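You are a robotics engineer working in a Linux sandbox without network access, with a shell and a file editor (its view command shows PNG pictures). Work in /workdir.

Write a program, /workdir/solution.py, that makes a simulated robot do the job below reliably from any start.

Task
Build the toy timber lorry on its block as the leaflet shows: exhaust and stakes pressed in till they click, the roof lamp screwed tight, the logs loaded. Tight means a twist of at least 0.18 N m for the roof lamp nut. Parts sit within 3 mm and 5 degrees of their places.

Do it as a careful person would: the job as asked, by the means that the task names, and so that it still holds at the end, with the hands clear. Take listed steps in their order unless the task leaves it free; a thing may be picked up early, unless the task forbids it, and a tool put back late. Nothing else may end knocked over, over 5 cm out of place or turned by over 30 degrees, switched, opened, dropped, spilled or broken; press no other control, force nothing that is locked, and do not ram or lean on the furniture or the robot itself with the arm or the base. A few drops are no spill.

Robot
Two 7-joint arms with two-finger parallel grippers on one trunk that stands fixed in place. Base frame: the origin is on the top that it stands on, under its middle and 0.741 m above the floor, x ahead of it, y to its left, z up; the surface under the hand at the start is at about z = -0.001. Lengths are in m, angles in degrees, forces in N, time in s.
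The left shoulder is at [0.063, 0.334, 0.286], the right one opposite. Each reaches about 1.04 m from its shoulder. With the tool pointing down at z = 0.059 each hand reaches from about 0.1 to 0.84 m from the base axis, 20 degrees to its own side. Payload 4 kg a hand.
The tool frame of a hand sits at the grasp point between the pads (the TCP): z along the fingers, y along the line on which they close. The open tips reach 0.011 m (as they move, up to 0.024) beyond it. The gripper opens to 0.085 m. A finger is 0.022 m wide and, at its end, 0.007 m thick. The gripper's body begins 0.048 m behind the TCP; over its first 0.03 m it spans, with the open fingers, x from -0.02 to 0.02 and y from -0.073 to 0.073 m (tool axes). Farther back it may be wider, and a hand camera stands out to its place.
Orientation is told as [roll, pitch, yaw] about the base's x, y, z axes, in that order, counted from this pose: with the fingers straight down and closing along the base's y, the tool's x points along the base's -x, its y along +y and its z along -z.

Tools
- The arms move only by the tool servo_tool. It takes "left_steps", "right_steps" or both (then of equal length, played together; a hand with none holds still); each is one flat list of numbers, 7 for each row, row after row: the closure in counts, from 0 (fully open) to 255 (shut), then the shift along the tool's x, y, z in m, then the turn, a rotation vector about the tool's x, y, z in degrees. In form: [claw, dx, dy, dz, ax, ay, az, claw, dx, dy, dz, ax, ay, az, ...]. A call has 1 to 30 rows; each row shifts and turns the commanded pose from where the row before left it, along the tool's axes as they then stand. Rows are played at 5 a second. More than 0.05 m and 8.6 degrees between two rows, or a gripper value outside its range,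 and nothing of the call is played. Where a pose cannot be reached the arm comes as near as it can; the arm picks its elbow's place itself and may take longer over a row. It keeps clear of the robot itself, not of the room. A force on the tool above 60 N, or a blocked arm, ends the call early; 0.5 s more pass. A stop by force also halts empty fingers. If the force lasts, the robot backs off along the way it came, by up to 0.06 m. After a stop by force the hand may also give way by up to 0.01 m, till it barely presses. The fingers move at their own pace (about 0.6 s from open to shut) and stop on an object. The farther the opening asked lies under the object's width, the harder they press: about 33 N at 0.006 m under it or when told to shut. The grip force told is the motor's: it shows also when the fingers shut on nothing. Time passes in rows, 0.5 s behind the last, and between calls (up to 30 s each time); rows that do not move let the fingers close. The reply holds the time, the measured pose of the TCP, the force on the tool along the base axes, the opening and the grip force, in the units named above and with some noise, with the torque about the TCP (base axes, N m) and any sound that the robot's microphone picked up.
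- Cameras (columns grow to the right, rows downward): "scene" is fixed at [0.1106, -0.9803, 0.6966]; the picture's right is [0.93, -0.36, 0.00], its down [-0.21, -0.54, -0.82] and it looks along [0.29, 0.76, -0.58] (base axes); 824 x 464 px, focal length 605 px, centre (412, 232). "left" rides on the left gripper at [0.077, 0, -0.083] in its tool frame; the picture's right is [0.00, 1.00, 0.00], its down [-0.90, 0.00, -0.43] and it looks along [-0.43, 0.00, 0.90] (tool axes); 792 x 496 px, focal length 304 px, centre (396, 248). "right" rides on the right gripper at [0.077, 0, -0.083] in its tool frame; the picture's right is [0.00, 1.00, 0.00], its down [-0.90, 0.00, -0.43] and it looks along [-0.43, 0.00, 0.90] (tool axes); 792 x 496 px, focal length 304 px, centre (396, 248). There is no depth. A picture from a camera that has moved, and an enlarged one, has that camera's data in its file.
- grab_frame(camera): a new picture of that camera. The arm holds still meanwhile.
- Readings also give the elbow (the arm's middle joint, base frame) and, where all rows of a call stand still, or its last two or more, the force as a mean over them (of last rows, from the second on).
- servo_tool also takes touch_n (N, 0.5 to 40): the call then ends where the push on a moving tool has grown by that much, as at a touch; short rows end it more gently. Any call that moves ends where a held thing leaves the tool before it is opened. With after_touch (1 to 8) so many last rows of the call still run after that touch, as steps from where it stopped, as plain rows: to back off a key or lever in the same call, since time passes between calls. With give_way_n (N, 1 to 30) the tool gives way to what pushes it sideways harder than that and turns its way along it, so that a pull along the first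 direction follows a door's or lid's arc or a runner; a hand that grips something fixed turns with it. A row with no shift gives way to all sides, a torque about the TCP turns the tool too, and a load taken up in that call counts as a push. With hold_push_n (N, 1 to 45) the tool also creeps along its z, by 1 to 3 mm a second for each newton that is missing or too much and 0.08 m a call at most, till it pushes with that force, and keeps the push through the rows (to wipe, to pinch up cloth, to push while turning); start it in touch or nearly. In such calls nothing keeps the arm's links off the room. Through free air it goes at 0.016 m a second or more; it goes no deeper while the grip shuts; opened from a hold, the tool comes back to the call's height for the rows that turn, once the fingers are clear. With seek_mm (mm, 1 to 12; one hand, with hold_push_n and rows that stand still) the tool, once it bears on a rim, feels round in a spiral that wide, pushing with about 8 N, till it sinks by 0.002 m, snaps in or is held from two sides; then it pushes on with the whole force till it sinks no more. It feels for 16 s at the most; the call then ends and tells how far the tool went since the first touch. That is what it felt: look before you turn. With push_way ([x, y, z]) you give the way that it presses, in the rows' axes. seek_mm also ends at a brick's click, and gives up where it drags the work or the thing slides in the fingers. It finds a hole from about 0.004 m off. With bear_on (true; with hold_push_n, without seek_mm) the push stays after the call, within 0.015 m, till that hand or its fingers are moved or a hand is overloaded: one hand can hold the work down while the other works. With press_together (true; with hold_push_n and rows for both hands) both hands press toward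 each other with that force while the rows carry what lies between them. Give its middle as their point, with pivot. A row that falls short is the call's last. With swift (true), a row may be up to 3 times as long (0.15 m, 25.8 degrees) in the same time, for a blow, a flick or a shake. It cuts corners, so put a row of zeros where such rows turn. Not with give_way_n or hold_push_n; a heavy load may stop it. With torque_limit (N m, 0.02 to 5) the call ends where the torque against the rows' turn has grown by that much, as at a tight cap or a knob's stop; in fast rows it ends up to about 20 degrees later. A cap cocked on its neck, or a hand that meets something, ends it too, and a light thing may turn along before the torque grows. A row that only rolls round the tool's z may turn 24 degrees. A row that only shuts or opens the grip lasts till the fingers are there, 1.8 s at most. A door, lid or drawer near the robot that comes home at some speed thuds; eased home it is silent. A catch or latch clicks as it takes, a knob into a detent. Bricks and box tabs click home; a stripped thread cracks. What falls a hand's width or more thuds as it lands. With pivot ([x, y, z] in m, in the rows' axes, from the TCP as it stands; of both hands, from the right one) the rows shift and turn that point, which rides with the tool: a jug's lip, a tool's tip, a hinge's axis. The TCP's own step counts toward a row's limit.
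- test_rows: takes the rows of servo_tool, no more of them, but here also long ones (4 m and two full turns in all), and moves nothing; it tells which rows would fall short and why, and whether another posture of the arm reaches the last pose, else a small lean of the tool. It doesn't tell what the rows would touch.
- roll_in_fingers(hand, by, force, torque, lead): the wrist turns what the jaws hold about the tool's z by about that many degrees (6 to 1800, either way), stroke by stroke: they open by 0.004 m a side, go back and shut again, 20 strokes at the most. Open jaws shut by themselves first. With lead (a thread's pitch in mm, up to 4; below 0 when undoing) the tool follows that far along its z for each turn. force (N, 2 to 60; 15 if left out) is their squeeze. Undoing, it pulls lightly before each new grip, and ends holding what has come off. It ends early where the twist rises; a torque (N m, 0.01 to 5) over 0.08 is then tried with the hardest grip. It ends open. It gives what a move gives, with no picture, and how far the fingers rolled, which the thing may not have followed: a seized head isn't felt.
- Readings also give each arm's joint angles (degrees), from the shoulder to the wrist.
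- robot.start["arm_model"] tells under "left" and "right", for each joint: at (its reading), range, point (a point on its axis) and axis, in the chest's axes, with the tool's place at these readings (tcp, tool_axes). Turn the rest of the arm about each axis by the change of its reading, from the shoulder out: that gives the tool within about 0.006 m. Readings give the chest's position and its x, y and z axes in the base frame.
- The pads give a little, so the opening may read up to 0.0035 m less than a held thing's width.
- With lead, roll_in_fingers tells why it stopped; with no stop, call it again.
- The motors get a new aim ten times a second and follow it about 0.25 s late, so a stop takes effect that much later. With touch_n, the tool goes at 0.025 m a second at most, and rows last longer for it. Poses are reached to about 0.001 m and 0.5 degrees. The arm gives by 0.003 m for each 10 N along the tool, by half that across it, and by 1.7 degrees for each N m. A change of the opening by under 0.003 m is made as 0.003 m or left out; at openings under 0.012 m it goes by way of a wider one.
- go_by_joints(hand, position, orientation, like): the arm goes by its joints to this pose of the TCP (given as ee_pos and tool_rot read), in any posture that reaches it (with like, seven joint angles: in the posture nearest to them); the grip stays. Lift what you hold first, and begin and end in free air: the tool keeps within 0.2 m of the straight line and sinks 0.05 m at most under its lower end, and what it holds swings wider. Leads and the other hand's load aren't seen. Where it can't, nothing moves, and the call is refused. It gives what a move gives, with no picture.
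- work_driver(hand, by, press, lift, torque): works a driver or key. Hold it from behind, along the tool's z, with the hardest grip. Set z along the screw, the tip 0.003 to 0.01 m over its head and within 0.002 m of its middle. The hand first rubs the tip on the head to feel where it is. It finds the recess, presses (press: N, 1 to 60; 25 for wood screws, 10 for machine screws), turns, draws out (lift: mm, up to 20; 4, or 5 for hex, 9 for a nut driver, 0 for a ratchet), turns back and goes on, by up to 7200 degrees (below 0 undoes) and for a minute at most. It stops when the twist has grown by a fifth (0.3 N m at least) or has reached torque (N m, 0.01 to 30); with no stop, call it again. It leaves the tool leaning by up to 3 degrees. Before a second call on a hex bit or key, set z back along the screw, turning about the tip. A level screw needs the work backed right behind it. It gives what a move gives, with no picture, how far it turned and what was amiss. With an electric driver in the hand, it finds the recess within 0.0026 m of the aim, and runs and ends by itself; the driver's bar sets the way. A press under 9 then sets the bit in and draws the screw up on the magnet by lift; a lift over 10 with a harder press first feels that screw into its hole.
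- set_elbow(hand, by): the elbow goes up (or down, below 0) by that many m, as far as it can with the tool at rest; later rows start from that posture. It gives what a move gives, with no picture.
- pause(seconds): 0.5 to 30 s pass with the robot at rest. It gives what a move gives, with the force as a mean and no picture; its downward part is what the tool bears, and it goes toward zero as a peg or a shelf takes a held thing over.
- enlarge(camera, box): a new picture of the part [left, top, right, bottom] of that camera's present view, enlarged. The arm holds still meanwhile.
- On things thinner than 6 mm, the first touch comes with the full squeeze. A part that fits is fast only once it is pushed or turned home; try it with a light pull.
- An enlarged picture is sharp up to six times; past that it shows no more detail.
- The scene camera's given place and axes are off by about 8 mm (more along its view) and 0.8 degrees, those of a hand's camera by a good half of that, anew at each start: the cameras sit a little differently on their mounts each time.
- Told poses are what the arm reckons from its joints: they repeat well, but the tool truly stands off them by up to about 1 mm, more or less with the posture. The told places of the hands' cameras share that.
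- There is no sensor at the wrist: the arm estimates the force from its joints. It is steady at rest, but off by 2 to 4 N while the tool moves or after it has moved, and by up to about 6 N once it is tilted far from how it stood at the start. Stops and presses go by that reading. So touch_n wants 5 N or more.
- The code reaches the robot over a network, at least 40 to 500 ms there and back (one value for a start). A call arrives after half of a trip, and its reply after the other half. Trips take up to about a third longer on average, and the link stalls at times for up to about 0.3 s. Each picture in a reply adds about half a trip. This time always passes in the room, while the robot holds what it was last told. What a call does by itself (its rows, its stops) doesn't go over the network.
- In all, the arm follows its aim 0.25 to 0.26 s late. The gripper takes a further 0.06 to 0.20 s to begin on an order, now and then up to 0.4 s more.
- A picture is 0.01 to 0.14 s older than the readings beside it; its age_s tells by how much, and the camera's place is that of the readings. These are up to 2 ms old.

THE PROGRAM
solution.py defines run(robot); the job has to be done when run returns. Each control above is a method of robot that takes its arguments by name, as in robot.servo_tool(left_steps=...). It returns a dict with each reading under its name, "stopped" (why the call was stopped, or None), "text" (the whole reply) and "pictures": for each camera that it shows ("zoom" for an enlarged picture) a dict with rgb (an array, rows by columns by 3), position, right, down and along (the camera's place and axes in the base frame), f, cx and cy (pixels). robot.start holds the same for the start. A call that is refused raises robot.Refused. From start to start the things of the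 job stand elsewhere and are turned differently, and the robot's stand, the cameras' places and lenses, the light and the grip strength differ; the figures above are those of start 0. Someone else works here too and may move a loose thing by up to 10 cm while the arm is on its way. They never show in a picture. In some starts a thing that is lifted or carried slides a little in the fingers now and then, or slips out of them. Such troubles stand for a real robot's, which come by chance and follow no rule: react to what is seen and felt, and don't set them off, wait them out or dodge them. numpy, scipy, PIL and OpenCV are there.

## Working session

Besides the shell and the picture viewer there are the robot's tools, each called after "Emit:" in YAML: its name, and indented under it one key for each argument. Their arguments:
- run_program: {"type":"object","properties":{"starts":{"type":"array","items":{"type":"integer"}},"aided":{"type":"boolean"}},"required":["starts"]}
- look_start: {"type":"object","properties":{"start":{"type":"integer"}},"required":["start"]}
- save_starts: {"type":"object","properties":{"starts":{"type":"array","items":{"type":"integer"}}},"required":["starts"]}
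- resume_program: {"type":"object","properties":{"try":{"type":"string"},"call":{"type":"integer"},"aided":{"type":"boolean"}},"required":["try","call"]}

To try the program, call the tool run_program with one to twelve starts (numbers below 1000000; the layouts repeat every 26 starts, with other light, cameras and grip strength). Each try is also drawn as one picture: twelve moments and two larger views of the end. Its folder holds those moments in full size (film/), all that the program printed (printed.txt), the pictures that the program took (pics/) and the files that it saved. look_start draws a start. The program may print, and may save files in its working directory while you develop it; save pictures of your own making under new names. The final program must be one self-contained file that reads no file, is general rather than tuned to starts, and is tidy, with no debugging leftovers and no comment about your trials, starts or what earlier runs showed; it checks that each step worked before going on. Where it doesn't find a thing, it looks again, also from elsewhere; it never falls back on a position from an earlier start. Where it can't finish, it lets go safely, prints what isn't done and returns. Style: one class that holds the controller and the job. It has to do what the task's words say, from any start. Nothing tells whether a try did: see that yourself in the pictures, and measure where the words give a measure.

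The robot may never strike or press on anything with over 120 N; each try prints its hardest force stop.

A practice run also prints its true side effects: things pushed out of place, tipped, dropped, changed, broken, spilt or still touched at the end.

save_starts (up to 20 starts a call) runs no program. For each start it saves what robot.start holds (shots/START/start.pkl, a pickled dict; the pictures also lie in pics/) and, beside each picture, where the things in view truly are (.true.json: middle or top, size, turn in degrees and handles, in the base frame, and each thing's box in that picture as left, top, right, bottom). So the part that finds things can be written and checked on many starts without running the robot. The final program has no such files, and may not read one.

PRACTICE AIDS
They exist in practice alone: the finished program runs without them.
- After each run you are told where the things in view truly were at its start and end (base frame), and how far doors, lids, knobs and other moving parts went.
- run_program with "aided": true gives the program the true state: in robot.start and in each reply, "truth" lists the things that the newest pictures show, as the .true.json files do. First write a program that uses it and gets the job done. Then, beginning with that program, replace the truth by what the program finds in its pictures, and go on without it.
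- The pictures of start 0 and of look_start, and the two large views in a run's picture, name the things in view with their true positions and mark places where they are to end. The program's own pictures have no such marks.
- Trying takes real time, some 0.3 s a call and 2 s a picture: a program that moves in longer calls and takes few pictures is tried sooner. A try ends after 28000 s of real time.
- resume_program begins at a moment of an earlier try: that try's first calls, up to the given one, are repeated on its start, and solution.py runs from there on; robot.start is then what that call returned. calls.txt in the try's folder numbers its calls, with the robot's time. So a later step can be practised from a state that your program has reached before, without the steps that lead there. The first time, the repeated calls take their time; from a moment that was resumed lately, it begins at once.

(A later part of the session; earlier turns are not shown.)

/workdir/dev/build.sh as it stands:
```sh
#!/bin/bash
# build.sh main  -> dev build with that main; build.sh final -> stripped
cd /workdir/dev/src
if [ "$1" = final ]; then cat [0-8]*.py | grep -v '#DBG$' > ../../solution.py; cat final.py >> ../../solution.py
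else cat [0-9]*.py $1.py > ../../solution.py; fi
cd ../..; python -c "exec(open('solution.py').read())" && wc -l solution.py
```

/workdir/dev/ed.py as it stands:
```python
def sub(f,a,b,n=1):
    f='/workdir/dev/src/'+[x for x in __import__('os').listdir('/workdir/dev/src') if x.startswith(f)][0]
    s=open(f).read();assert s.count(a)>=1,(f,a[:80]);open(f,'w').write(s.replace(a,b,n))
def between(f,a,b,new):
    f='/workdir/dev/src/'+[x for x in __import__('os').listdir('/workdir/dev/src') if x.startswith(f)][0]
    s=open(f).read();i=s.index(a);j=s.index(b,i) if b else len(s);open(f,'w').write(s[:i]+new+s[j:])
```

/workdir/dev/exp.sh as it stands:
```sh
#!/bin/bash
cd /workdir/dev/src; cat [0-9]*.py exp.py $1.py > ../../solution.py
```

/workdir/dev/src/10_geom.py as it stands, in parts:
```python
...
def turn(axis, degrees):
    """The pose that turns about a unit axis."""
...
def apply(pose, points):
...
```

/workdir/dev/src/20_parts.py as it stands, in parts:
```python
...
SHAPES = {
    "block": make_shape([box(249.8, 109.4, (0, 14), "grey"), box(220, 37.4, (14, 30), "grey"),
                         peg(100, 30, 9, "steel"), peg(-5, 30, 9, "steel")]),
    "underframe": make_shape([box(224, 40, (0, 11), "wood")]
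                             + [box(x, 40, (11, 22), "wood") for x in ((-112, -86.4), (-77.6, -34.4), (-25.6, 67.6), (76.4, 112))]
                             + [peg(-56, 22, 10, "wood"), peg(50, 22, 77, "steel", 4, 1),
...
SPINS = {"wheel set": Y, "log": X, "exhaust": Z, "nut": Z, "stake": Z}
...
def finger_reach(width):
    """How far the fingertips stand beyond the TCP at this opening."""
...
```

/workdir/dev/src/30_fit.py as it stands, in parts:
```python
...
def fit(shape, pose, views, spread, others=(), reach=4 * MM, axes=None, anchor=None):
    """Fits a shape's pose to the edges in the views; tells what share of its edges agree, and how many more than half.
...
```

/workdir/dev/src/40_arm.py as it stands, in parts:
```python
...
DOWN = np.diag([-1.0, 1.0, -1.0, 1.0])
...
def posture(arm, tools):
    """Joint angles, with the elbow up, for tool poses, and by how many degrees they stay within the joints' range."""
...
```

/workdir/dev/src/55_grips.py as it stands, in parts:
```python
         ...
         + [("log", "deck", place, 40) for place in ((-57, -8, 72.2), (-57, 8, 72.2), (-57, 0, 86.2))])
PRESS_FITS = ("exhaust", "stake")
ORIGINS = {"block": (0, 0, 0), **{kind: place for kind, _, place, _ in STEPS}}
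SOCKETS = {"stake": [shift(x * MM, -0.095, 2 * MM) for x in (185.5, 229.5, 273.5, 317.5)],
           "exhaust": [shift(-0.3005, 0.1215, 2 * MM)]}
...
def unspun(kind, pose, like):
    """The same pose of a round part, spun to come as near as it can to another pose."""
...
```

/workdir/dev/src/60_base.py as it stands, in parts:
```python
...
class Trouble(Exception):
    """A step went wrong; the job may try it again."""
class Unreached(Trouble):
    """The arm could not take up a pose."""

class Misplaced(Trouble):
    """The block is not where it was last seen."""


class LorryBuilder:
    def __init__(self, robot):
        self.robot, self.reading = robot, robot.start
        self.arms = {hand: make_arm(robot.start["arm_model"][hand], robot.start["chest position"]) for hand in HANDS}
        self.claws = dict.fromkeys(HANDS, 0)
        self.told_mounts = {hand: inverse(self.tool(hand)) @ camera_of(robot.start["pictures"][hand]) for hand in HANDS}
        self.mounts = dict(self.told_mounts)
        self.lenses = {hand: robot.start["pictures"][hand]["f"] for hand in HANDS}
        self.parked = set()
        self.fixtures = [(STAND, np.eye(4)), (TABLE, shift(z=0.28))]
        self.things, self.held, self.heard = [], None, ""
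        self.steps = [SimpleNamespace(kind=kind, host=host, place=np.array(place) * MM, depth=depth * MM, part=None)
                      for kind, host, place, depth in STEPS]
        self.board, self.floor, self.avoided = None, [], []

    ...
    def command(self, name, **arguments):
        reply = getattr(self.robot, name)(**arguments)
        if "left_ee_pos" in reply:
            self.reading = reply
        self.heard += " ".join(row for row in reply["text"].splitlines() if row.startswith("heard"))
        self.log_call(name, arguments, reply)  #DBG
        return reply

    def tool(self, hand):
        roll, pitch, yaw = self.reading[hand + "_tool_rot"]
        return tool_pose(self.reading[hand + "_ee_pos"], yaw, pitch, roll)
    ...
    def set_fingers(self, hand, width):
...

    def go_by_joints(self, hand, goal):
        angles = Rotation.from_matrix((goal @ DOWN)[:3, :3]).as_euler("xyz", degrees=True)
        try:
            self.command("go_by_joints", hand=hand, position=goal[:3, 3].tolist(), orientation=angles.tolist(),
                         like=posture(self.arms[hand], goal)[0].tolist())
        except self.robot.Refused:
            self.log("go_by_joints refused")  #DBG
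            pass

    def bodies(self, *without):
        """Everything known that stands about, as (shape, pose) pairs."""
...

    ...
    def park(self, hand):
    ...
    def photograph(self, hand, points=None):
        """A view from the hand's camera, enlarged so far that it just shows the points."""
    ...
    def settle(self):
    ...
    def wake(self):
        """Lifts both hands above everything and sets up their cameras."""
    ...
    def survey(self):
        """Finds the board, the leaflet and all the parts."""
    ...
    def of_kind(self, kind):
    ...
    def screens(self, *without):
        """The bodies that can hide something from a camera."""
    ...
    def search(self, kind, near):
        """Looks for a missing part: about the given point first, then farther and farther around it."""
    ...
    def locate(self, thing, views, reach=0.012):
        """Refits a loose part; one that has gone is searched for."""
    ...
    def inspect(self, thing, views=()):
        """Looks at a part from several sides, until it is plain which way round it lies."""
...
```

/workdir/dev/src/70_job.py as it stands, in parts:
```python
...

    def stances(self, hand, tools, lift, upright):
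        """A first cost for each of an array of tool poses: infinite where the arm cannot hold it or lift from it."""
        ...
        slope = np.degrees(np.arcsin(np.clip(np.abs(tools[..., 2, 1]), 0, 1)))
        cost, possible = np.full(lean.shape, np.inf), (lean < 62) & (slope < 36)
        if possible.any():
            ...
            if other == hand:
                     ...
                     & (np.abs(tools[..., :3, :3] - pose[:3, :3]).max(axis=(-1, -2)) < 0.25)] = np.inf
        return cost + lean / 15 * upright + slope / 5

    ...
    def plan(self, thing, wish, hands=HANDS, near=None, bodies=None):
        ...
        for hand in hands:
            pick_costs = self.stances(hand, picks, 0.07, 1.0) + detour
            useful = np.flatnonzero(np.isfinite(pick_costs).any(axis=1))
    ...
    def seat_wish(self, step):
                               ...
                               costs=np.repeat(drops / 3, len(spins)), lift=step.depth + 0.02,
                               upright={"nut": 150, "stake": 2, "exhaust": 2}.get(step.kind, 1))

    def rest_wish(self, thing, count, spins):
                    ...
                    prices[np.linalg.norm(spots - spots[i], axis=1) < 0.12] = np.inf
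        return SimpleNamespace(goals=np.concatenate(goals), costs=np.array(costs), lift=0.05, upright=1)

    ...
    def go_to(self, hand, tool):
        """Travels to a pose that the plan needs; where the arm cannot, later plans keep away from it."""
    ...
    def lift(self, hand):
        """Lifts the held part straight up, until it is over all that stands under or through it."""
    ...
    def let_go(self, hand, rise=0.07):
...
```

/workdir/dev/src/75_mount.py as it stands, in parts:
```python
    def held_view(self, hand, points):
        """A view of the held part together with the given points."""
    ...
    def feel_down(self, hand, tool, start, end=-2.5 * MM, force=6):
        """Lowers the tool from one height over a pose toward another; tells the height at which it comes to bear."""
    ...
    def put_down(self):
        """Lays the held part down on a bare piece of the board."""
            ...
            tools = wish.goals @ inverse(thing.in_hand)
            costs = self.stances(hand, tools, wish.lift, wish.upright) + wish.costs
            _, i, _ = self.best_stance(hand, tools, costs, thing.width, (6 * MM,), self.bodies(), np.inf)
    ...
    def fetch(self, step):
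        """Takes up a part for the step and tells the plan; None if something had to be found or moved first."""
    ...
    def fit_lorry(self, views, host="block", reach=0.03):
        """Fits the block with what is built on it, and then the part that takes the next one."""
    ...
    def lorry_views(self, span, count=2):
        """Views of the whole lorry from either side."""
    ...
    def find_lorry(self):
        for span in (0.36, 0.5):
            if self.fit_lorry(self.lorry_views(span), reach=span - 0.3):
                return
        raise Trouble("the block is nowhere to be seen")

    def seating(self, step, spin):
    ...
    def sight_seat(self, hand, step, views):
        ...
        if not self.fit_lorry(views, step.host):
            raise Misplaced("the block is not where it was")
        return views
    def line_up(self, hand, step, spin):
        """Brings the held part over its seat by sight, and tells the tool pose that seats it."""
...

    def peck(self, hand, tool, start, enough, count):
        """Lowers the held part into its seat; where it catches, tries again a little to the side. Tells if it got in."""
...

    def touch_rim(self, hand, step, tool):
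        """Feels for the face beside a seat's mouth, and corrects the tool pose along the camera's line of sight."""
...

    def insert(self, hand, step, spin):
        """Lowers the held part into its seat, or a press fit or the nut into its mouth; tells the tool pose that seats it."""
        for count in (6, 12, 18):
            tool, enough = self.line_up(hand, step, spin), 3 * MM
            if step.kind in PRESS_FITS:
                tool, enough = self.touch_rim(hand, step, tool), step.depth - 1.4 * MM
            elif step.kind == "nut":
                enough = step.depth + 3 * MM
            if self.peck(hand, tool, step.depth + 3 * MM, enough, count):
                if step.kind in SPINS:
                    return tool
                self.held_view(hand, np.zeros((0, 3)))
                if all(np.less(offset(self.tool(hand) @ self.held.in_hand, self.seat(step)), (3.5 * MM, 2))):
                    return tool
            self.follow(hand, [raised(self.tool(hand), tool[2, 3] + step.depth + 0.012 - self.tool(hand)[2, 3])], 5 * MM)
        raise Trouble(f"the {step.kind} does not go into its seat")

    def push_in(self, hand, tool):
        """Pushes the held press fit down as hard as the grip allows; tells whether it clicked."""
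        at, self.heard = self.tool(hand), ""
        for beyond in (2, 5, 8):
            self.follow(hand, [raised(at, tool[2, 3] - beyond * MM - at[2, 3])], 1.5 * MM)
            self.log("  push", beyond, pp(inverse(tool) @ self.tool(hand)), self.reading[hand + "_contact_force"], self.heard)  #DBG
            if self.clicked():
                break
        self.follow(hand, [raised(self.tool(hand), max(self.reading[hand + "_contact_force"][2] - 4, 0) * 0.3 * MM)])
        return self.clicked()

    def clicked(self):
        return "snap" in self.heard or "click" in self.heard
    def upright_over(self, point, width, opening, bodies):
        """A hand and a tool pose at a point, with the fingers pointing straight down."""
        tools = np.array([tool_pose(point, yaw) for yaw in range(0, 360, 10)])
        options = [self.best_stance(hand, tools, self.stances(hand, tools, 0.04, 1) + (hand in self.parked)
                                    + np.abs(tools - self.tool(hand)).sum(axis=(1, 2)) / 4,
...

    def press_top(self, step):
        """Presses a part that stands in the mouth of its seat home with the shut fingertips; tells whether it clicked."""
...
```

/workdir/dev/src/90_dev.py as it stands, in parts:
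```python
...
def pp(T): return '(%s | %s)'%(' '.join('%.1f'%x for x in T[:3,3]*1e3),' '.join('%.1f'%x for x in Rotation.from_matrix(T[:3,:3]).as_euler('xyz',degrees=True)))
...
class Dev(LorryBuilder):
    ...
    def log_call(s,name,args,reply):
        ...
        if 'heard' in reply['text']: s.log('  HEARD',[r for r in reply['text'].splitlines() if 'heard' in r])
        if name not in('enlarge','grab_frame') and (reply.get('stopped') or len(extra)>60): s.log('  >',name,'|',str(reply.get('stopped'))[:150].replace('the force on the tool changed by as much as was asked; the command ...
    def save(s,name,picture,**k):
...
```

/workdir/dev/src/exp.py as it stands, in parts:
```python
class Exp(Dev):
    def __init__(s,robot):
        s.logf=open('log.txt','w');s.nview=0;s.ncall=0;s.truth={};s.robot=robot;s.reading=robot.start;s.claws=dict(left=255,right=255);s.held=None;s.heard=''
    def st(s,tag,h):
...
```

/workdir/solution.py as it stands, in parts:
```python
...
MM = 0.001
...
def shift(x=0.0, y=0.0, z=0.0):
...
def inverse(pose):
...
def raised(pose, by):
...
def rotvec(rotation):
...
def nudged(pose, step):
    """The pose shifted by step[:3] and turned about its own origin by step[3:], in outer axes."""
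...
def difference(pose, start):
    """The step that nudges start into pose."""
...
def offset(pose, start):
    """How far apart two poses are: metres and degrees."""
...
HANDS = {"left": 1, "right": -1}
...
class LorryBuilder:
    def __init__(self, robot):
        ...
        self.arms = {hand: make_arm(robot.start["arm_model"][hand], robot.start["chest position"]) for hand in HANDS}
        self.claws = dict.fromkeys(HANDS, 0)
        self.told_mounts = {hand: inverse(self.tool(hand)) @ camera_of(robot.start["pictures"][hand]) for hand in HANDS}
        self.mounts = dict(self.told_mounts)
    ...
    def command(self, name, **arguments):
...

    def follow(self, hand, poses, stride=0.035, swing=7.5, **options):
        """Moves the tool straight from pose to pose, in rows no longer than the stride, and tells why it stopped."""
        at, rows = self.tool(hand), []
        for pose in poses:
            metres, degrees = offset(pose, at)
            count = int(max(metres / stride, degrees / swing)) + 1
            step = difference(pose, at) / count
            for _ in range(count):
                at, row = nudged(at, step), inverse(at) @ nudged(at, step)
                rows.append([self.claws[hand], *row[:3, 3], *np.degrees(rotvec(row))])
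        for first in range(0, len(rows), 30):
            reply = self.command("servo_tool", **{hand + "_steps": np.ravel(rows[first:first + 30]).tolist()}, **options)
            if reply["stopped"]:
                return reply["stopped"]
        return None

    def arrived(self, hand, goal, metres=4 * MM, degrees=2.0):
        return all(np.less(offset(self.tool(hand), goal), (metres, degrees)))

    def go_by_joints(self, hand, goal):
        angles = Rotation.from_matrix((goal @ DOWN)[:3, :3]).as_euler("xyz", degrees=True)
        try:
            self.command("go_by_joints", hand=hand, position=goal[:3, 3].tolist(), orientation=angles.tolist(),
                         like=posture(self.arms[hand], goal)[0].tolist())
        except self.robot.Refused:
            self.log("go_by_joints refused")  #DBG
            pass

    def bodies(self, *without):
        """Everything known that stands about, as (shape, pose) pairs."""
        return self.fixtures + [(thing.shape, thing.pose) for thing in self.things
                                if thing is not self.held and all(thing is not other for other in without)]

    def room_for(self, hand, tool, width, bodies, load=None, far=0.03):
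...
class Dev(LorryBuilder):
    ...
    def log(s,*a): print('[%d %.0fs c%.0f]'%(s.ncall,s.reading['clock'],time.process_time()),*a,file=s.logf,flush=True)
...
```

```bash
cd /workdir/dev; grep -h -o 'stopped in row [0-9]* ([a-z]* hand): [^|]*' ../runs/*/log.txt | sed 's/row [0-9]* ([a-z]* hand)//' | cut -c1-220 | sort | uniq -c | sort -rn | head; cat > /tmp/p1.py <<'EOF'
from ed import *
sub('60','''        self.claws = dict.fromkeys(HANDS, 0)
''','''        self.claws, self.aims = dict.fromkeys(HANDS, 0), {hand: self.tool(hand) for hand in HANDS}
''')
between('60','    def follow(','    def arrived(','''    def follow(self, hand, poses, stride=0.035, swing=7.5, **options):
        """Moves the tool straight from pose to pose, in rows no longer than the stride, and tells why it stopped."""
        path, rows = [self.aims[hand]], []
        for pose in poses:
            metres, degrees = offset(pose, path[-1])
            count = int(max(metres / stride, degrees / swing) + 0.999) or 1
            step = difference(pose, path[-1]) / count
            for _ in range(count):
                path.append(nudged(path[-1], step))
                row = inverse(path[-2]) @ path[-1]
                rows.append([self.claws[hand], *row[:3, 3], *np.degrees(rotvec(row))])
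        for first in range(0, len(rows), 30):
            stopped = self.command("servo_tool", **{hand + "_steps": np.ravel(rows[first:first + 30]).tolist()}, **options)["stopped"]
            self.note_aim(hand, path[first:first + 31], stopped)
            if stopped:
                return stopped
        return None

    def note_aim(self, hand, path, stopped):
        """Keeps track of the commanded pose, from which the next rows count; the measured one scatters about it."""
        aim, tool = path[-1], self.tool(hand)
        if stopped and "row's line" in stopped:
            poses = [nudged(a, t * difference(b, a)) for a, b in zip(path, path[1:]) for t in np.arange(1, 6) / 5]
            aim = min(poses, key=lambda pose: np.linalg.norm(pose[:3, 3] - tool[:3, 3]))
        elif stopped:
            aim = tool
        metres, degrees = offset(aim, tool)
        pressing = np.linalg.norm(self.reading[hand + "_contact_force"]) > 4
        if not pressing:
            aim = nudged(aim, difference(tool, aim) * (0.25 if metres < 2.5 * MM and degrees < 1.5 else 1))
        self.aims[hand] = aim

''')
sub('60','''            self.log("go_by_joints refused")  #DBG
            pass
''','''            self.log("go_by_joints refused")  #DBG
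            return
        self.aims[hand] = self.tool(hand)
''')
EOF
PYTHONPATH=. python /tmp/p1.py
sed -i "s/s.held=None;s.heard=''/s.held=None;s.heard='';s.aims={h:s.tool(h) for h in HANDS}/" src/exp.py
cat > src/e3.py <<'EOF'
def experiment(b):
    h='right';T=b.tool(h);b.st('start',h);S=raised(T,-.081)
    def rel(T=None): 
        d=inverse(S)@(b.tool(h) if T is None else T);return '%5.1f %5.1f %5.1f'%(*(d[:3,3]*1e3),)
    def F(): return (S[:3,:3].T@b.reading[h+'_contact_force']).round(1)
    b.follow(h,[raised(S,.067)],2*MM)
    e=[]
    for side in (1,-1):
        b.follow(h,[raised(S,.067)@shift(side*2.5*MM)],1*MM);e.append((inverse(S)@b.tool(h))[0,3]);b.log('wall',rel(),F())
    x=np.mean(e);b.log('centre',x)
    for k in range(42):
        y=[0,.4,-.4,.8,-.8,1.2,-1.2][k%7]
        G=S@shift(x,y*MM,0)
        b.follow(h,[raised(G,.067)],2*MM);a=rel()
        st=b.follow(h,[raised(G,.061)],MM,touch_n=6)
        b.log('y',y,'over',a,'end',rel(),F(),'aim',rel(b.aims[h]),'PASS' if b.tool(h)[2,3]-S[2,3]<.062 else '')
EOF
./exp.sh e3; cd ..; python -c "exec(open('solution.py').read())"
```

```text
     47 stopped in : the force on the tool changed by as much as was asked 
      9 stopped in : the force on the tool changed by as much as was asked; the commanded pose now lies on the row's line, as far along as the tool got 
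      5 stopped in : it sank and bears again, or is held from two sides; the commanded pose is now the measured one 
      5 stopped in : it sank and bears again, or is held from two sides; the commanded pose is now the measured one
      1 stopped in : the force on the tool changed by as much as was asked; the commanded pose now lies on the row's line, as far along as the tool got
```

Emit:
resume_program:
  try: "012_start2"
  call: 209

```text
start 2: the program ran to its end; ended at 525 s after 87 calls; force stops 0; side effects: tlorry deck is still touched; picture: runs/019_start2/film.png
truly, at the start (base frame, m): building block middle [0.329, -0.007, 0.023], turned -92.0 degrees; lorry underframe middle [0.434, -0.012, 0.053], turned 82.0 degrees; lorry wheel set middle [0.371, 0.177, 0.027], turned -50.0 degrees; lorry wheel set middle [0.412, 0.382, 0.027], turned -86.0 degrees; lorry wheel set middle [0.208, 0.341, 0.027], turned -174.0 degrees; lorry deck middle [0.222, -0.004, 0.014], turned -92.0 degrees; lorry bonnet middle [0.161, 0.169, 0.013], turned 12.0 degrees; lorry cab middle [0.476, 0.216, 0.031], turned -73.0 degrees; toy log middle [0.379, -0.381, 0.012], turned -33.0 degrees; toy log middle [0.122, -0.049, 0.002], turned 52.0 degrees; toy log middle [0.499, -0.291, 0.012], turned -130.0 degrees; roof lamp nut middle [0.267, 0.382, 0.016], turned -30.0 degrees; yellow log stake middle [0.244, -0.189, 0.031], turned -92.0 degrees; yellow log stake middle [0.243, -0.233, 0.031], turned -92.0 degrees; yellow log stake middle [0.242, -0.277, 0.031], turned -92.0 degrees; yellow log stake middle [0.24, -0.321, 0.031], turned -92.0 degrees
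truly, at the end (base frame, m): building block middle [0.329, -0.007, 0.023], turned -92.0 degrees; lorry underframe middle [0.329, -0.007, 0.083], turned -92.0 degrees; lorry wheel set middle [0.331, 0.065, 0.049], turned -92.0 degrees; lorry wheel set middle [0.326, -0.089, 0.049], turned -92.0 degrees; lorry wheel set middle [0.327, -0.037, 0.049], turned -92.0 degrees; lorry deck middle [0.328, -0.007, 0.13], turned -92.0 degrees; lorry bonnet middle [0.161, 0.169, 0.013], turned 12.0 degrees; lorry cab middle [0.476, 0.216, 0.031], turned -73.0 degrees; toy log middle [0.379, -0.381, 0.012], turned -33.0 degrees; toy log middle [0.122, -0.049, 0.002], turned 52.0 degrees; toy log middle [0.499, -0.291, 0.012], turned -130.0 degrees; roof lamp nut middle [0.267, 0.382, 0.016], turned -30.0 degrees; yellow log stake middle [0.244, -0.189, 0.031], turned -92.0 degrees; yellow log stake middle [0.243, -0.233, 0.031], turned -92.0 degrees; yellow log stake middle [0.242, -0.277, 0.031], turned -92.0 degrees; yellow log stake middle [0.24, -0.321, 0.031], turned -92.0 degrees
```

```bash
cd /workdir/runs; cut -c1-250 019*/log.txt | sed 's/^\[[^]]*\] //'
```

```text
start (328.6 9.9 159.1 | 179.9 -0.1 88.1) [-0.5, 0.3, 2.0] None [-0.11, -0.03, 0.13] 0.0579 | None | 
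wall   0.6   0.1 -66.5 [-1.7  2.4 -1.5]
wall  -1.6   0.3 -67.1 [ 3. -1. -2.]
centre -0.0004814235249789283
y 0 over  -0.4   0.6 -66.8 end  -0.2   0.6 -63.7 [-0.5  0.2 -0.9] aim  -0.3   0.3 -63.8 
y 0.4 over  -0.2   0.3 -67.5 end  -0.3   0.3 -63.6 [-0.2  0.2 -1.7] aim  -0.3   0.4 -63.6 
y -0.4 over  -0.9  -0.4 -67.6 end  -0.8  -0.1 -64.4 [ 1.6  1.1 -3.7] aim  -0.4  -0.3 -64.3 
y 0.8 over  -0.7  -0.2 -66.4 end  -1.0   0.5 -60.7 [0.1 1.  1.2] aim  -0.5   0.8 -60.9 PASS
y -0.8 over  -0.7  -0.9 -67.2 end  -0.7  -0.5 -64.3 [-0.3  1.8 -3.3] aim  -0.5  -0.6 -64.3 
y 1.2 over  -0.8   1.0 -67.2 end  -0.8   1.0 -64.2 [-0.1 -0.4 -3.5] aim  -0.5   1.2 -64.3 
y -1.2 over  -0.4  -1.9 -67.2 end  -0.5  -0.8 -64.0 [-0.6  1.1  0. ] aim  -0.4  -1.1 -64.0 
y 0 over   0.4  -0.5 -67.4 end  -0.1  -0.2 -63.4 [ 0.1  0.5 -0.5] aim  -0.2  -0.0 -63.4 
y 0.4 over  -0.5   0.1 -68.2 end  -0.7   0.6 -61.0 [-0.4 -0.4 -1.7] aim  -0.5   0.5 -61.0 PASS
y -0.4 over   0.2   0.1 -68.1 end  -0.6  -0.7 -63.9 [ 2.3  1.6 -1.3] aim  -0.4  -0.3 -63.9 
y 0.8 over  -0.7   0.8 -67.2 end  -0.3   0.5 -60.7 [-0.7  1.4 -0.9] aim  -0.4   0.8 -60.9 PASS
y -0.8 over  -0.4  -0.4 -66.7 end  -0.9  -0.4 -64.1 [-1.1  0.2 -2.6] aim  -0.5  -0.6 -64.1 
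y 1.2 over   0.3   1.0 -66.7 end  -0.1   0.1 -60.9 [ 0.7  2.3 -1.3] aim  -0.3   1.0 -61.0 PASS
y -1.2 over  -0.5  -0.5 -67.0 end  -0.3  -0.5 -63.9 [-0.9  2.4 -2.1] aim  -0.4  -0.9 -63.9 
y 0 over  -0.3  -0.3 -66.7 end  -0.0  -0.3 -61.0 [-1.  -0.4 -2.2] aim  -0.3   0.0 -61.0 PASS
y 0.4 over  -0.3   0.3 -67.0 end  -0.2   0.3 -61.0 [-0.4  0.  -2.6] aim  -0.3   0.5 -61.0 PASS
y -0.4 over   0.0  -0.2 -67.0 end  -0.5  -0.4 -64.1 [ 0.3  0.5 -1.7] aim  -0.4  -0.3 -64.1 
y 0.8 over  -0.3   0.9 -67.2 end  -0.3   0.6 -60.2 [ 0.8  0.1 -2.2] aim  -0.4   0.8 -60.8 PASS
y -0.8 over  -0.4  -0.2 -66.7 end  -0.4  -0.5 -63.9 [-0.6  0.  -2.2] aim  -0.4  -0.6 -63.9 
y 1.2 over  -0.8   0.9 -67.1 end  -0.5   1.0 -64.0 [-0.7  1.3 -1.4] aim  -0.4   1.2 -63.9 
y -1.2 over  -0.3  -1.1 -66.9 end  -0.4  -0.5 -64.0 [ 0.4 -0.3 -1.2] aim  -0.4  -0.9 -64.0 
y 0 over   0.1  -0.3 -67.0 end  -0.1  -0.1 -60.7 [-1.7  0.7 -3. ] aim  -0.3   0.1 -60.9 PASS
y 0.4 over   0.2   0.6 -66.7 end   0.0   0.3 -63.3 [-0.4  0.8 -1.2] aim  -0.2   0.5 -63.4 
y -0.4 over  -0.4  -0.3 -67.4 end  -0.4  -0.4 -61.3 [-0.4  0.5 -2.2] aim  -0.4  -0.3 -61.1 PASS
y 0.8 over  -1.1   0.8 -67.1 end  -0.4   0.9 -60.7 [-0.1 -0.9 -0.5] aim  -0.4   0.9 -60.9 PASS
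y -0.8 over  -0.4  -1.0 -66.6 end  -0.1  -0.5 -63.6 [ 0.8  1.  -2.5] aim  -0.3  -0.7 -63.6 
y 1.2 over  -0.2   1.1 -67.3 end  -0.1   1.1 -63.9 [-0.3  0.7 -0.8] aim  -0.3   1.2 -63.9 
y -1.2 over  -0.2  -0.8 -66.5 end  -0.6  -0.2 -63.9 [ 1.1 -0.4 -1.9] aim  -0.4  -0.8 -63.9 
y 0 over  -0.3  -0.7 -66.7 end  -0.3  -0.4 -63.7 [-0.7 -0.8 -2.5] aim  -0.3  -0.1 -63.7 
y 0.4 over  -0.7   0.2 -66.7 end  -0.2   0.2 -61.1 [ 0.3  1.3 -1.3] aim  -0.3   0.4 -61.0 PASS
y -0.4 over  -0.7  -0.4 -66.9 end  -0.3  -0.2 -63.7 [-0.3  2.  -2.6] aim  -0.4  -0.3 -63.8 
y 0.8 over  -0.2   0.5 -66.9 end   0.0   0.6 -63.6 [-0.9  1.4 -2.6] aim  -0.3   0.8 -63.6 
y -0.8 over  -1.3  -0.6 -66.5 end  -0.9  -0.3 -63.6 [ 0.   0.3 -0.9] aim  -0.6  -0.6 -63.6 
y 1.2 over  -1.0   1.1 -66.9 end  -0.7   1.1 -63.5 [ 0.4  1.3 -2.3] aim  -0.5   1.2 -63.6 
y -1.2 over  -0.4  -1.6 -66.7 end   0.2  -1.0 -63.6 [ 0.1  1.7 -2.6] aim  -0.2  -1.1 -63.6 
y 0 over  -0.6  -0.5 -67.3 end  -0.6  -0.3 -60.5 [-1.4  0.9 -1.2] aim  -0.4   0.0 -60.9 PASS
y 0.4 over   0.0   0.4 -67.0 end   0.0   0.1 -63.2 [ 0.2  1.  -2.4] aim  -0.2   0.4 -63.2 
y -0.4 over  -1.2  -0.1 -67.6 end  -0.4  -0.3 -60.4 [ 0.9  0.6 -0.9] aim  -0.4  -0.3 -60.9 PASS
y 0.8 over  -1.1   0.8 -67.4 end  -0.9   0.6 -61.1 [ 0.6 -0.7 -0. ] aim  -0.5   0.8 -61.0 PASS
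y -0.8 over  -0.9  -0.5 -67.0 end  -0.6  -0.5 -63.5 [-1.   1.1 -1.2] aim  -0.5  -0.6 -63.6 
y 1.2 over  -0.9   0.9 -66.6 end  -0.8   0.8 -63.2 [-2.2  0.2 -2. ] aim  -0.5   1.2 -63.2 
y -1.2 over  -0.7  -1.4 -67.7 end  -1.1  -0.6 -63.2 [ 0.5  2.2 -2.1] aim  -0.6  -1.0 -63.3 
```

```bash
cd /workdir/dev; cat > /tmp/p2.py <<'EOF'
from ed import *
sub('60','''        reply = getattr(self.robot, name)(**arguments)
        if "left_ee_pos" in reply:
            self.reading = reply
''','''        try:
            reply = getattr(self.robot, name)(**arguments)
        except self.robot.Refused as refusal:
            raise Unreached(str(refusal)) from refusal
        if "left_ee_pos" in reply:
            self.reading = reply
        if "hand" in arguments:
            self.aims[arguments["hand"]] = self.tool(arguments["hand"])
''')
between('60','    def go_by_joints(','    def bodies(','''    def go_by_joints(self, hand, goal):
        angles = Rotation.from_matrix((goal @ DOWN)[:3, :3]).as_euler("xyz", degrees=True)
        self.command("go_by_joints", hand=hand, position=goal[:3, 3].tolist(), orientation=angles.tolist(),
                     like=posture(self.arms[hand], goal)[0].tolist())

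''')
sub('60','depth=depth * MM, part=None)','depth=depth * MM, part=None, doubt=None)')
sub('60','self.board, self.floor, self.avoided = None, [], []','self.board, self.floor, self.avoided, self.block_lost = None, [], [], False')
between('60','class Misplaced(','class LorryBuilder','')
sub('70','def stances(self, hand, tools, lift, upright):','def stances(self, hand, tools, lift, most_lean=60):')
sub('70','(lean < 62) & (slope < 36)','(lean < most_lean + 2) & (slope < 36)')
sub('70','return cost + lean / 15 * upright + slope / 5','return cost + 4 * lean / most_lean + slope / 5')
sub('70','self.stances(hand, picks, 0.07, 1.0)','self.stances(hand, picks, 0.07)')
sub('70','wish.lift, wish.upright)','wish.lift, wish.lean)')
sub('70','upright={"nut": 150, "stake": 2, "exhaust": 2}.get(step.kind, 1))','lean={"nut": 1, "stake": 35, "exhaust": 35}.get(step.kind, 60))')
sub('70','lift=0.05, upright=1)','lift=0.05, lean=60)')
sub('75','wish.lift, wish.upright)','wish.lift)')
sub('75','self.stances(hand, tools, 0.04, 1)','self.stances(hand, tools, 0.04)')
sub('75','''            raise Misplaced("the block is not where it was")''','''            self.block_lost = True
            raise Trouble("the block is not where it was")''')
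sub('75','''reach=span - 0.3):
                return
''','''reach=span - 0.3):
                self.block_lost = False
                return
''')
between('75','    def peck(','    def touch_rim(','''    def centred(self, hand, tool, height, way):
        """Feels to either end of the play that the bolt has in the held part, and tells the tool pose midway."""
        ends = []
        for side in (1, -1):
            self.follow(hand, [raised(shift(*side * 2.5 * MM * way) @ tool, height)], MM)
            ends.append((self.tool(hand) - tool)[:3, 3] @ way)
        self.log("  walls", np.array(ends) / MM)  #DBG
        return shift(*np.mean(ends) * way) @ tool

    def peck(self, hand, step, tool, enough, count):
        """Lowers the held part into its seat; where it catches, tries again a little to the side. Tells if it got in."""
        along, across = self.seat(step)[:3, :2].T
        around = [np.sqrt(k) * 0.6 * MM * turn(Z, 137.5 * k)[:3, 0] for k in range(count)]
        asides, lowest, start = list(around), np.inf, step.depth + 3 * MM
        while asides:
            aside = shift(*asides.pop(0)) @ tool
            height = self.feel_down(hand, aside, start)
            if height < enough:
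                return True
            start = height + 3 * MM
            if height < min(lowest, step.depth) - 4 * MM:
                tool, asides, lowest = aside, list(around), height
                if step.depth > 0.05 and abs(step.depth - THREAD - height) < 4 * MM:
                    tool = self.centred(hand, tool, start, along)
                    asides = [y * MM * across for y in (0, 0.5, -0.5, 0, 0.9, -0.9, 0.3, -0.3, 1.3, -1.3) * 2]
        return False

''')
between('75','    def insert(','    def clicked(','''    def insert(self, hand, step, spin):
        """Lowers the held part into its seat, or a press fit or the nut into its mouth; tells the tool pose that seats it."""
        for count in (7, 12, 18):
            tool, enough = self.line_up(hand, step, spin), 3 * MM
            if step.kind in PRESS_FITS or step.kind == "nut":
                tool, enough = self.touch_rim(hand, step, tool), step.depth - 2 * MM
            if self.peck(hand, step, tool, enough, count):
                if step.kind in SPINS:
                    return tool
                self.held_view(hand, np.zeros((0, 3)))
                if all(np.less(offset(self.tool(hand) @ self.held.in_hand, self.seat(step)), (3.5 * MM, 2))):
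                    return tool
            self.lift(hand)
        raise Trouble(f"the {step.kind} does not go into its seat")

    def push_in(self, hand, tool):
        """Pushes the held press fit down until it clicks or slides in the fingers."""
        at = raised(self.aims[hand], tool[2, 3] - self.aims[hand][2, 3])
        for beyond in (4, 7, 10, 13, 16):
            if self.clicked() or self.tool(hand)[2, 3] < tool[2, 3] - 2.5 * MM:
                break
            self.follow(hand, [raised(at, -beyond * MM)], 1.5 * MM)
            self.log("  push", beyond, pp(inverse(tool) @ self.tool(hand)), self.reading[hand + "_contact_force"], self.heard)  #DBG
        self.follow(hand, [raised(at, self.tool(hand)[2, 3] - at[2, 3])], 4 * MM)

''')
between('75','    def press_top(',None,'''    def press_top(self, step, forces):
        """Presses on a part that stands over its place with the shut fingertips, harder each time until it clicks."""
        top = apply(self.seat(step), SHAPES[step.kind].high * Z) + finger_reach(0) * Z
        hand, tool = self.upright_over(top, 0, 0, self.bodies(step.part))
        self.go_to(hand, raised(tool, 0.035))
        self.set_fingers(hand, 0)
        if self.feel_down(hand, tool, 0.015, -7 * MM) > -4 * MM:
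            for force in forces:
                if not self.clicked():
                    self.follow(hand, [self.aims[hand]] * 8, hold_push_n=force)
                    self.log("  press", force, pp(inverse(tool) @ self.tool(hand)), self.reading[hand + "_contact_force"], self.heard)  #DBG
        self.follow(hand, [raised(tool, 0.05)], 0.01)
        self.set_fingers(hand, 0.05)

    def screw_down(self, hand, tool):
        self.held = None
        for _ in range(4):
            reply = self.command("roll_in_fingers", hand=hand, by=900, force=20, torque=0.26, lead=1.5)
            self.log("ROLL", pp(inverse(tool) @ self.tool(hand)), [l for l in reply["text"].splitlines() if not l.startswith(("left", "right", "chest"))])  #DBG
            if reply["stopped"]:
                break

    def sits(self, step, views):
        """Whether the views show the step's part at its place."""
        thing, seat = step.part, self.seat(step)
        found = fit(thing.shape, seat, views, [2 * MM, 2 * MM, 0.7 * MM, 2, 2, 2], self.screens(thing), 3 * MM)
        pose = unspun(thing.kind, found.pose, seat)
        self.log("SITS", thing.kind, pp(inverse(seat) @ pose), "%.2f" % found.share)  #DBG
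        return found.share > 0.55 and all(np.less(offset(pose, seat), (2.4 * MM, 4)))

    def confirm(self, hand, step):
        """Checks that the step's part is at its place; if it is not, it counts as loose again."""
        thing, seat = step.part, self.seat(step)
        thing.pose = seat
        self.settle()
        if not self.sits(step, [self.photograph(hand, self.around(thing, 0.03))]):
            views = self.lorry_views(0.28)
            if not (self.fit_lorry(views, step.host) and self.sits(step, views)):
                step.part, thing.tries = None, -1
                self.locate(thing, views, 0.02)
                raise Trouble(f"the {thing.kind} has not stayed at its place")
        thing.placed = True

    def mount(self, step):
        """Fetches the step's part, puts it in its place and checks it."""
        plan = self.fetch(step)
        if plan is None:
            return
        thing, hand, self.heard = self.held, plan.hand, ""
        tool = self.insert(hand, step, inverse(self.seat(step)) @ plan.goal)
        if step.kind in PRESS_FITS:
            self.push_in(hand, tool)
        elif step.kind == "nut":
            self.screw_down(hand, tool)
            self.held = thing
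        self.let_go(hand)
        step.part = thing
        if step.kind in PRESS_FITS and not self.clicked():
            self.press_top(step, (25, 35, 45))
            step.doubt = None if self.clicked() else "it did not click"
        if step.kind == "nut":  #DBG
            thing.pose = self.seat(step); self.settle(); self.sits(step, [self.photograph(hand, self.around(thing, 0.03))]); thing.placed = True  #DBG
            return  #DBG
        self.confirm(hand, step)

    # ------------------------------------------------------------ the job

    def persist(self, action, done, tries):
        """Repeats an action, with the hands emptied first, until it is done."""
        for _ in range(tries):
            try:
                if self.held:
                    self.put_down()
                if self.block_lost:
                    self.find_lorry()
                action()
            except (Trouble, ValueError) as trouble:
                self.log("TROUBLE", trouble, "" if isinstance(trouble, Trouble) else __import__("traceback").format_exc())  #DBG
                self.trouble = str(trouble)
            if done():
                return True
        return False

    def get_ready(self):
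        """Sets up the cameras and finds the block and the parts."""
        self.things = []
        self.wake()
        self.survey()
        if not self.of_kind("block"):
            self.search("block", self.board[:3, 3])
        block = self.of_kind("block")[0]
        self.inspect(block)
        block.placed = True

    def build(self):
        if self.persist(self.get_ready, lambda: any(thing.placed for thing in self.things), 3):
            for step in self.steps:
                self.log("=== STEP", step.kind, step.place)  #DBG
                if not self.persist(lambda: self.mount(step), lambda: step.part and step.part.placed, 12):
                    break
        self.persist(lambda: [self.park(hand) for hand in HANDS], lambda: len(self.parked) == 2, 3)
        if self.steps[-1].part:  #DBG
            views = self.lorry_views(0.28); self.fit_lorry(views); [self.sits(step, views) for step in self.steps]; [self.park(hand) for hand in HANDS]  #DBG
''')
sub('55','PRESS_FITS = ("exhaust", "stake")\n','PRESS_FITS = ("exhaust", "stake")\nTHREAD = 12 * MM\n')
sub('60','self.things, self.held, self.heard = [], None, ""','self.things, self.held, self.heard, self.trouble = [], None, "", ""')
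sub('90','''.split('; the commanded')[0],'|',extra[:300])''','''.split('; the commanded')[0])''')
sub('90',"if name not in('enlarge','grab_frame') and (reply.get('stopped') or len(extra)>60):","if name not in('enlarge','grab_frame') and (reply.get('stopped') or len(extra)>60) and 'as much as was asked' not in extra:")
sub('90',"str(reply.get('stopped'))[:150]","str(reply.get('stopped') or extra)[:200]")
EOF
PYTHONPATH=. python /tmp/p2.py; grep -n 'Misplaced\|upright' src/*.py t22.py; ./build.sh main; cat t22.py | head -30
```

```text
src/50_board.py:113:    upright = kind in SPINS and abs(face[2, :3] @ SPINS[kind]) > 0.9
src/50_board.py:114:    yaws = [0] if upright else np.arange(0, 180, 6 if shape.size > 0.05 else 15)
src/50_board.py:168:    upright = kind in SPINS and abs(rest[2, :3] @ SPINS[kind]) > 0.9
src/50_board.py:169:    ways = [0] if upright or kind in ("log", "wheel set") else range(0, 360, 90 if sides.max() < 1.4 * sides.min() else 180)
src/50_board.py:170:    turns = [0] if upright else np.arange(-3, 4) * (2 if shape.size > 0.1 else 4 if shape.size > 0.05 else 10)
src/75_mount.py:230:    def upright_over(self, point, width, opening, bodies):
src/75_mount.py:244:        hand, tool = self.upright_over(top, 0, 0, self.bodies(step.part))
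1920 solution.py
# offline planning on true layouts
from lib import *
class Off(LorryBuilder):
    def log(s,*a):
        if s.verbose: print('   ',*a)
def make(s):
    st=pickle.load(open(f'/workdir/shots/{s}/start.pkl','rb'));R=SimpleNamespace(start=st);b=Off(R);b.verbose=False;T=shot_truth(s);b.board=true_board(T)
    b.floor=[(BOARD,b.board),(TABLE,raised(b.board,-.01))];b.fixtures=[(STAND,np.eye(4)),(LEAFLET,b.board@shift(0,.193,-.004)@turn(X,60.4))]+b.floor
    for t in T:
        if t['name'] in NAMES:
            k,P=truth_pose(t)
            if k not in('nut','wheel set') and 5<t['tilt']<40 and k!='log': pass
            b.things.append(SimpleNamespace(kind=k,shape=SHAPES[k],pose=P,placed=k=='block',clear=True,tries=0,t=t))
    if not b.of_kind('exhaust'): b.things.append(SimpleNamespace(kind='exhaust',shape=SHAPES['exhaust'],pose=b.board@SOCKETS['exhaust'][0],placed=False,t={'tilt':0}))
    return b
if __name__=='__main__':
  for s in map(int,sys.argv[1:]):
    b=make(s);out=[];t0=time.time()
    for step in b.steps:
        loose=sorted([t for t in b.of_kind(step.kind) if not t.placed],key=lambda t:offset(t.pose,b.seat(step))[0])
        if not loose:
            out.append(step.kind[:3]+'?');th=SimpleNamespace(kind=step.kind,shape=SHAPES[step.kind]);b.things.append(th)
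        else:
            for th in loose:
                p=b.plan(th,b.seat_wish(step))
                if p: break
            if p: out.append('%s%s%.0f'%(step.kind[:3],p.hand[0].upper(),p.cost))
            else:
                th=loose[0];p=b.plan(th,b.rest_wish(th,2,symmetries(th.kind)[::9]));out.append('%s**%s(t%d)'%(step.kind[:3],p and round(p.cost),th.t['tilt']))
        th.pose=b.seat(step);th.placed=True
```

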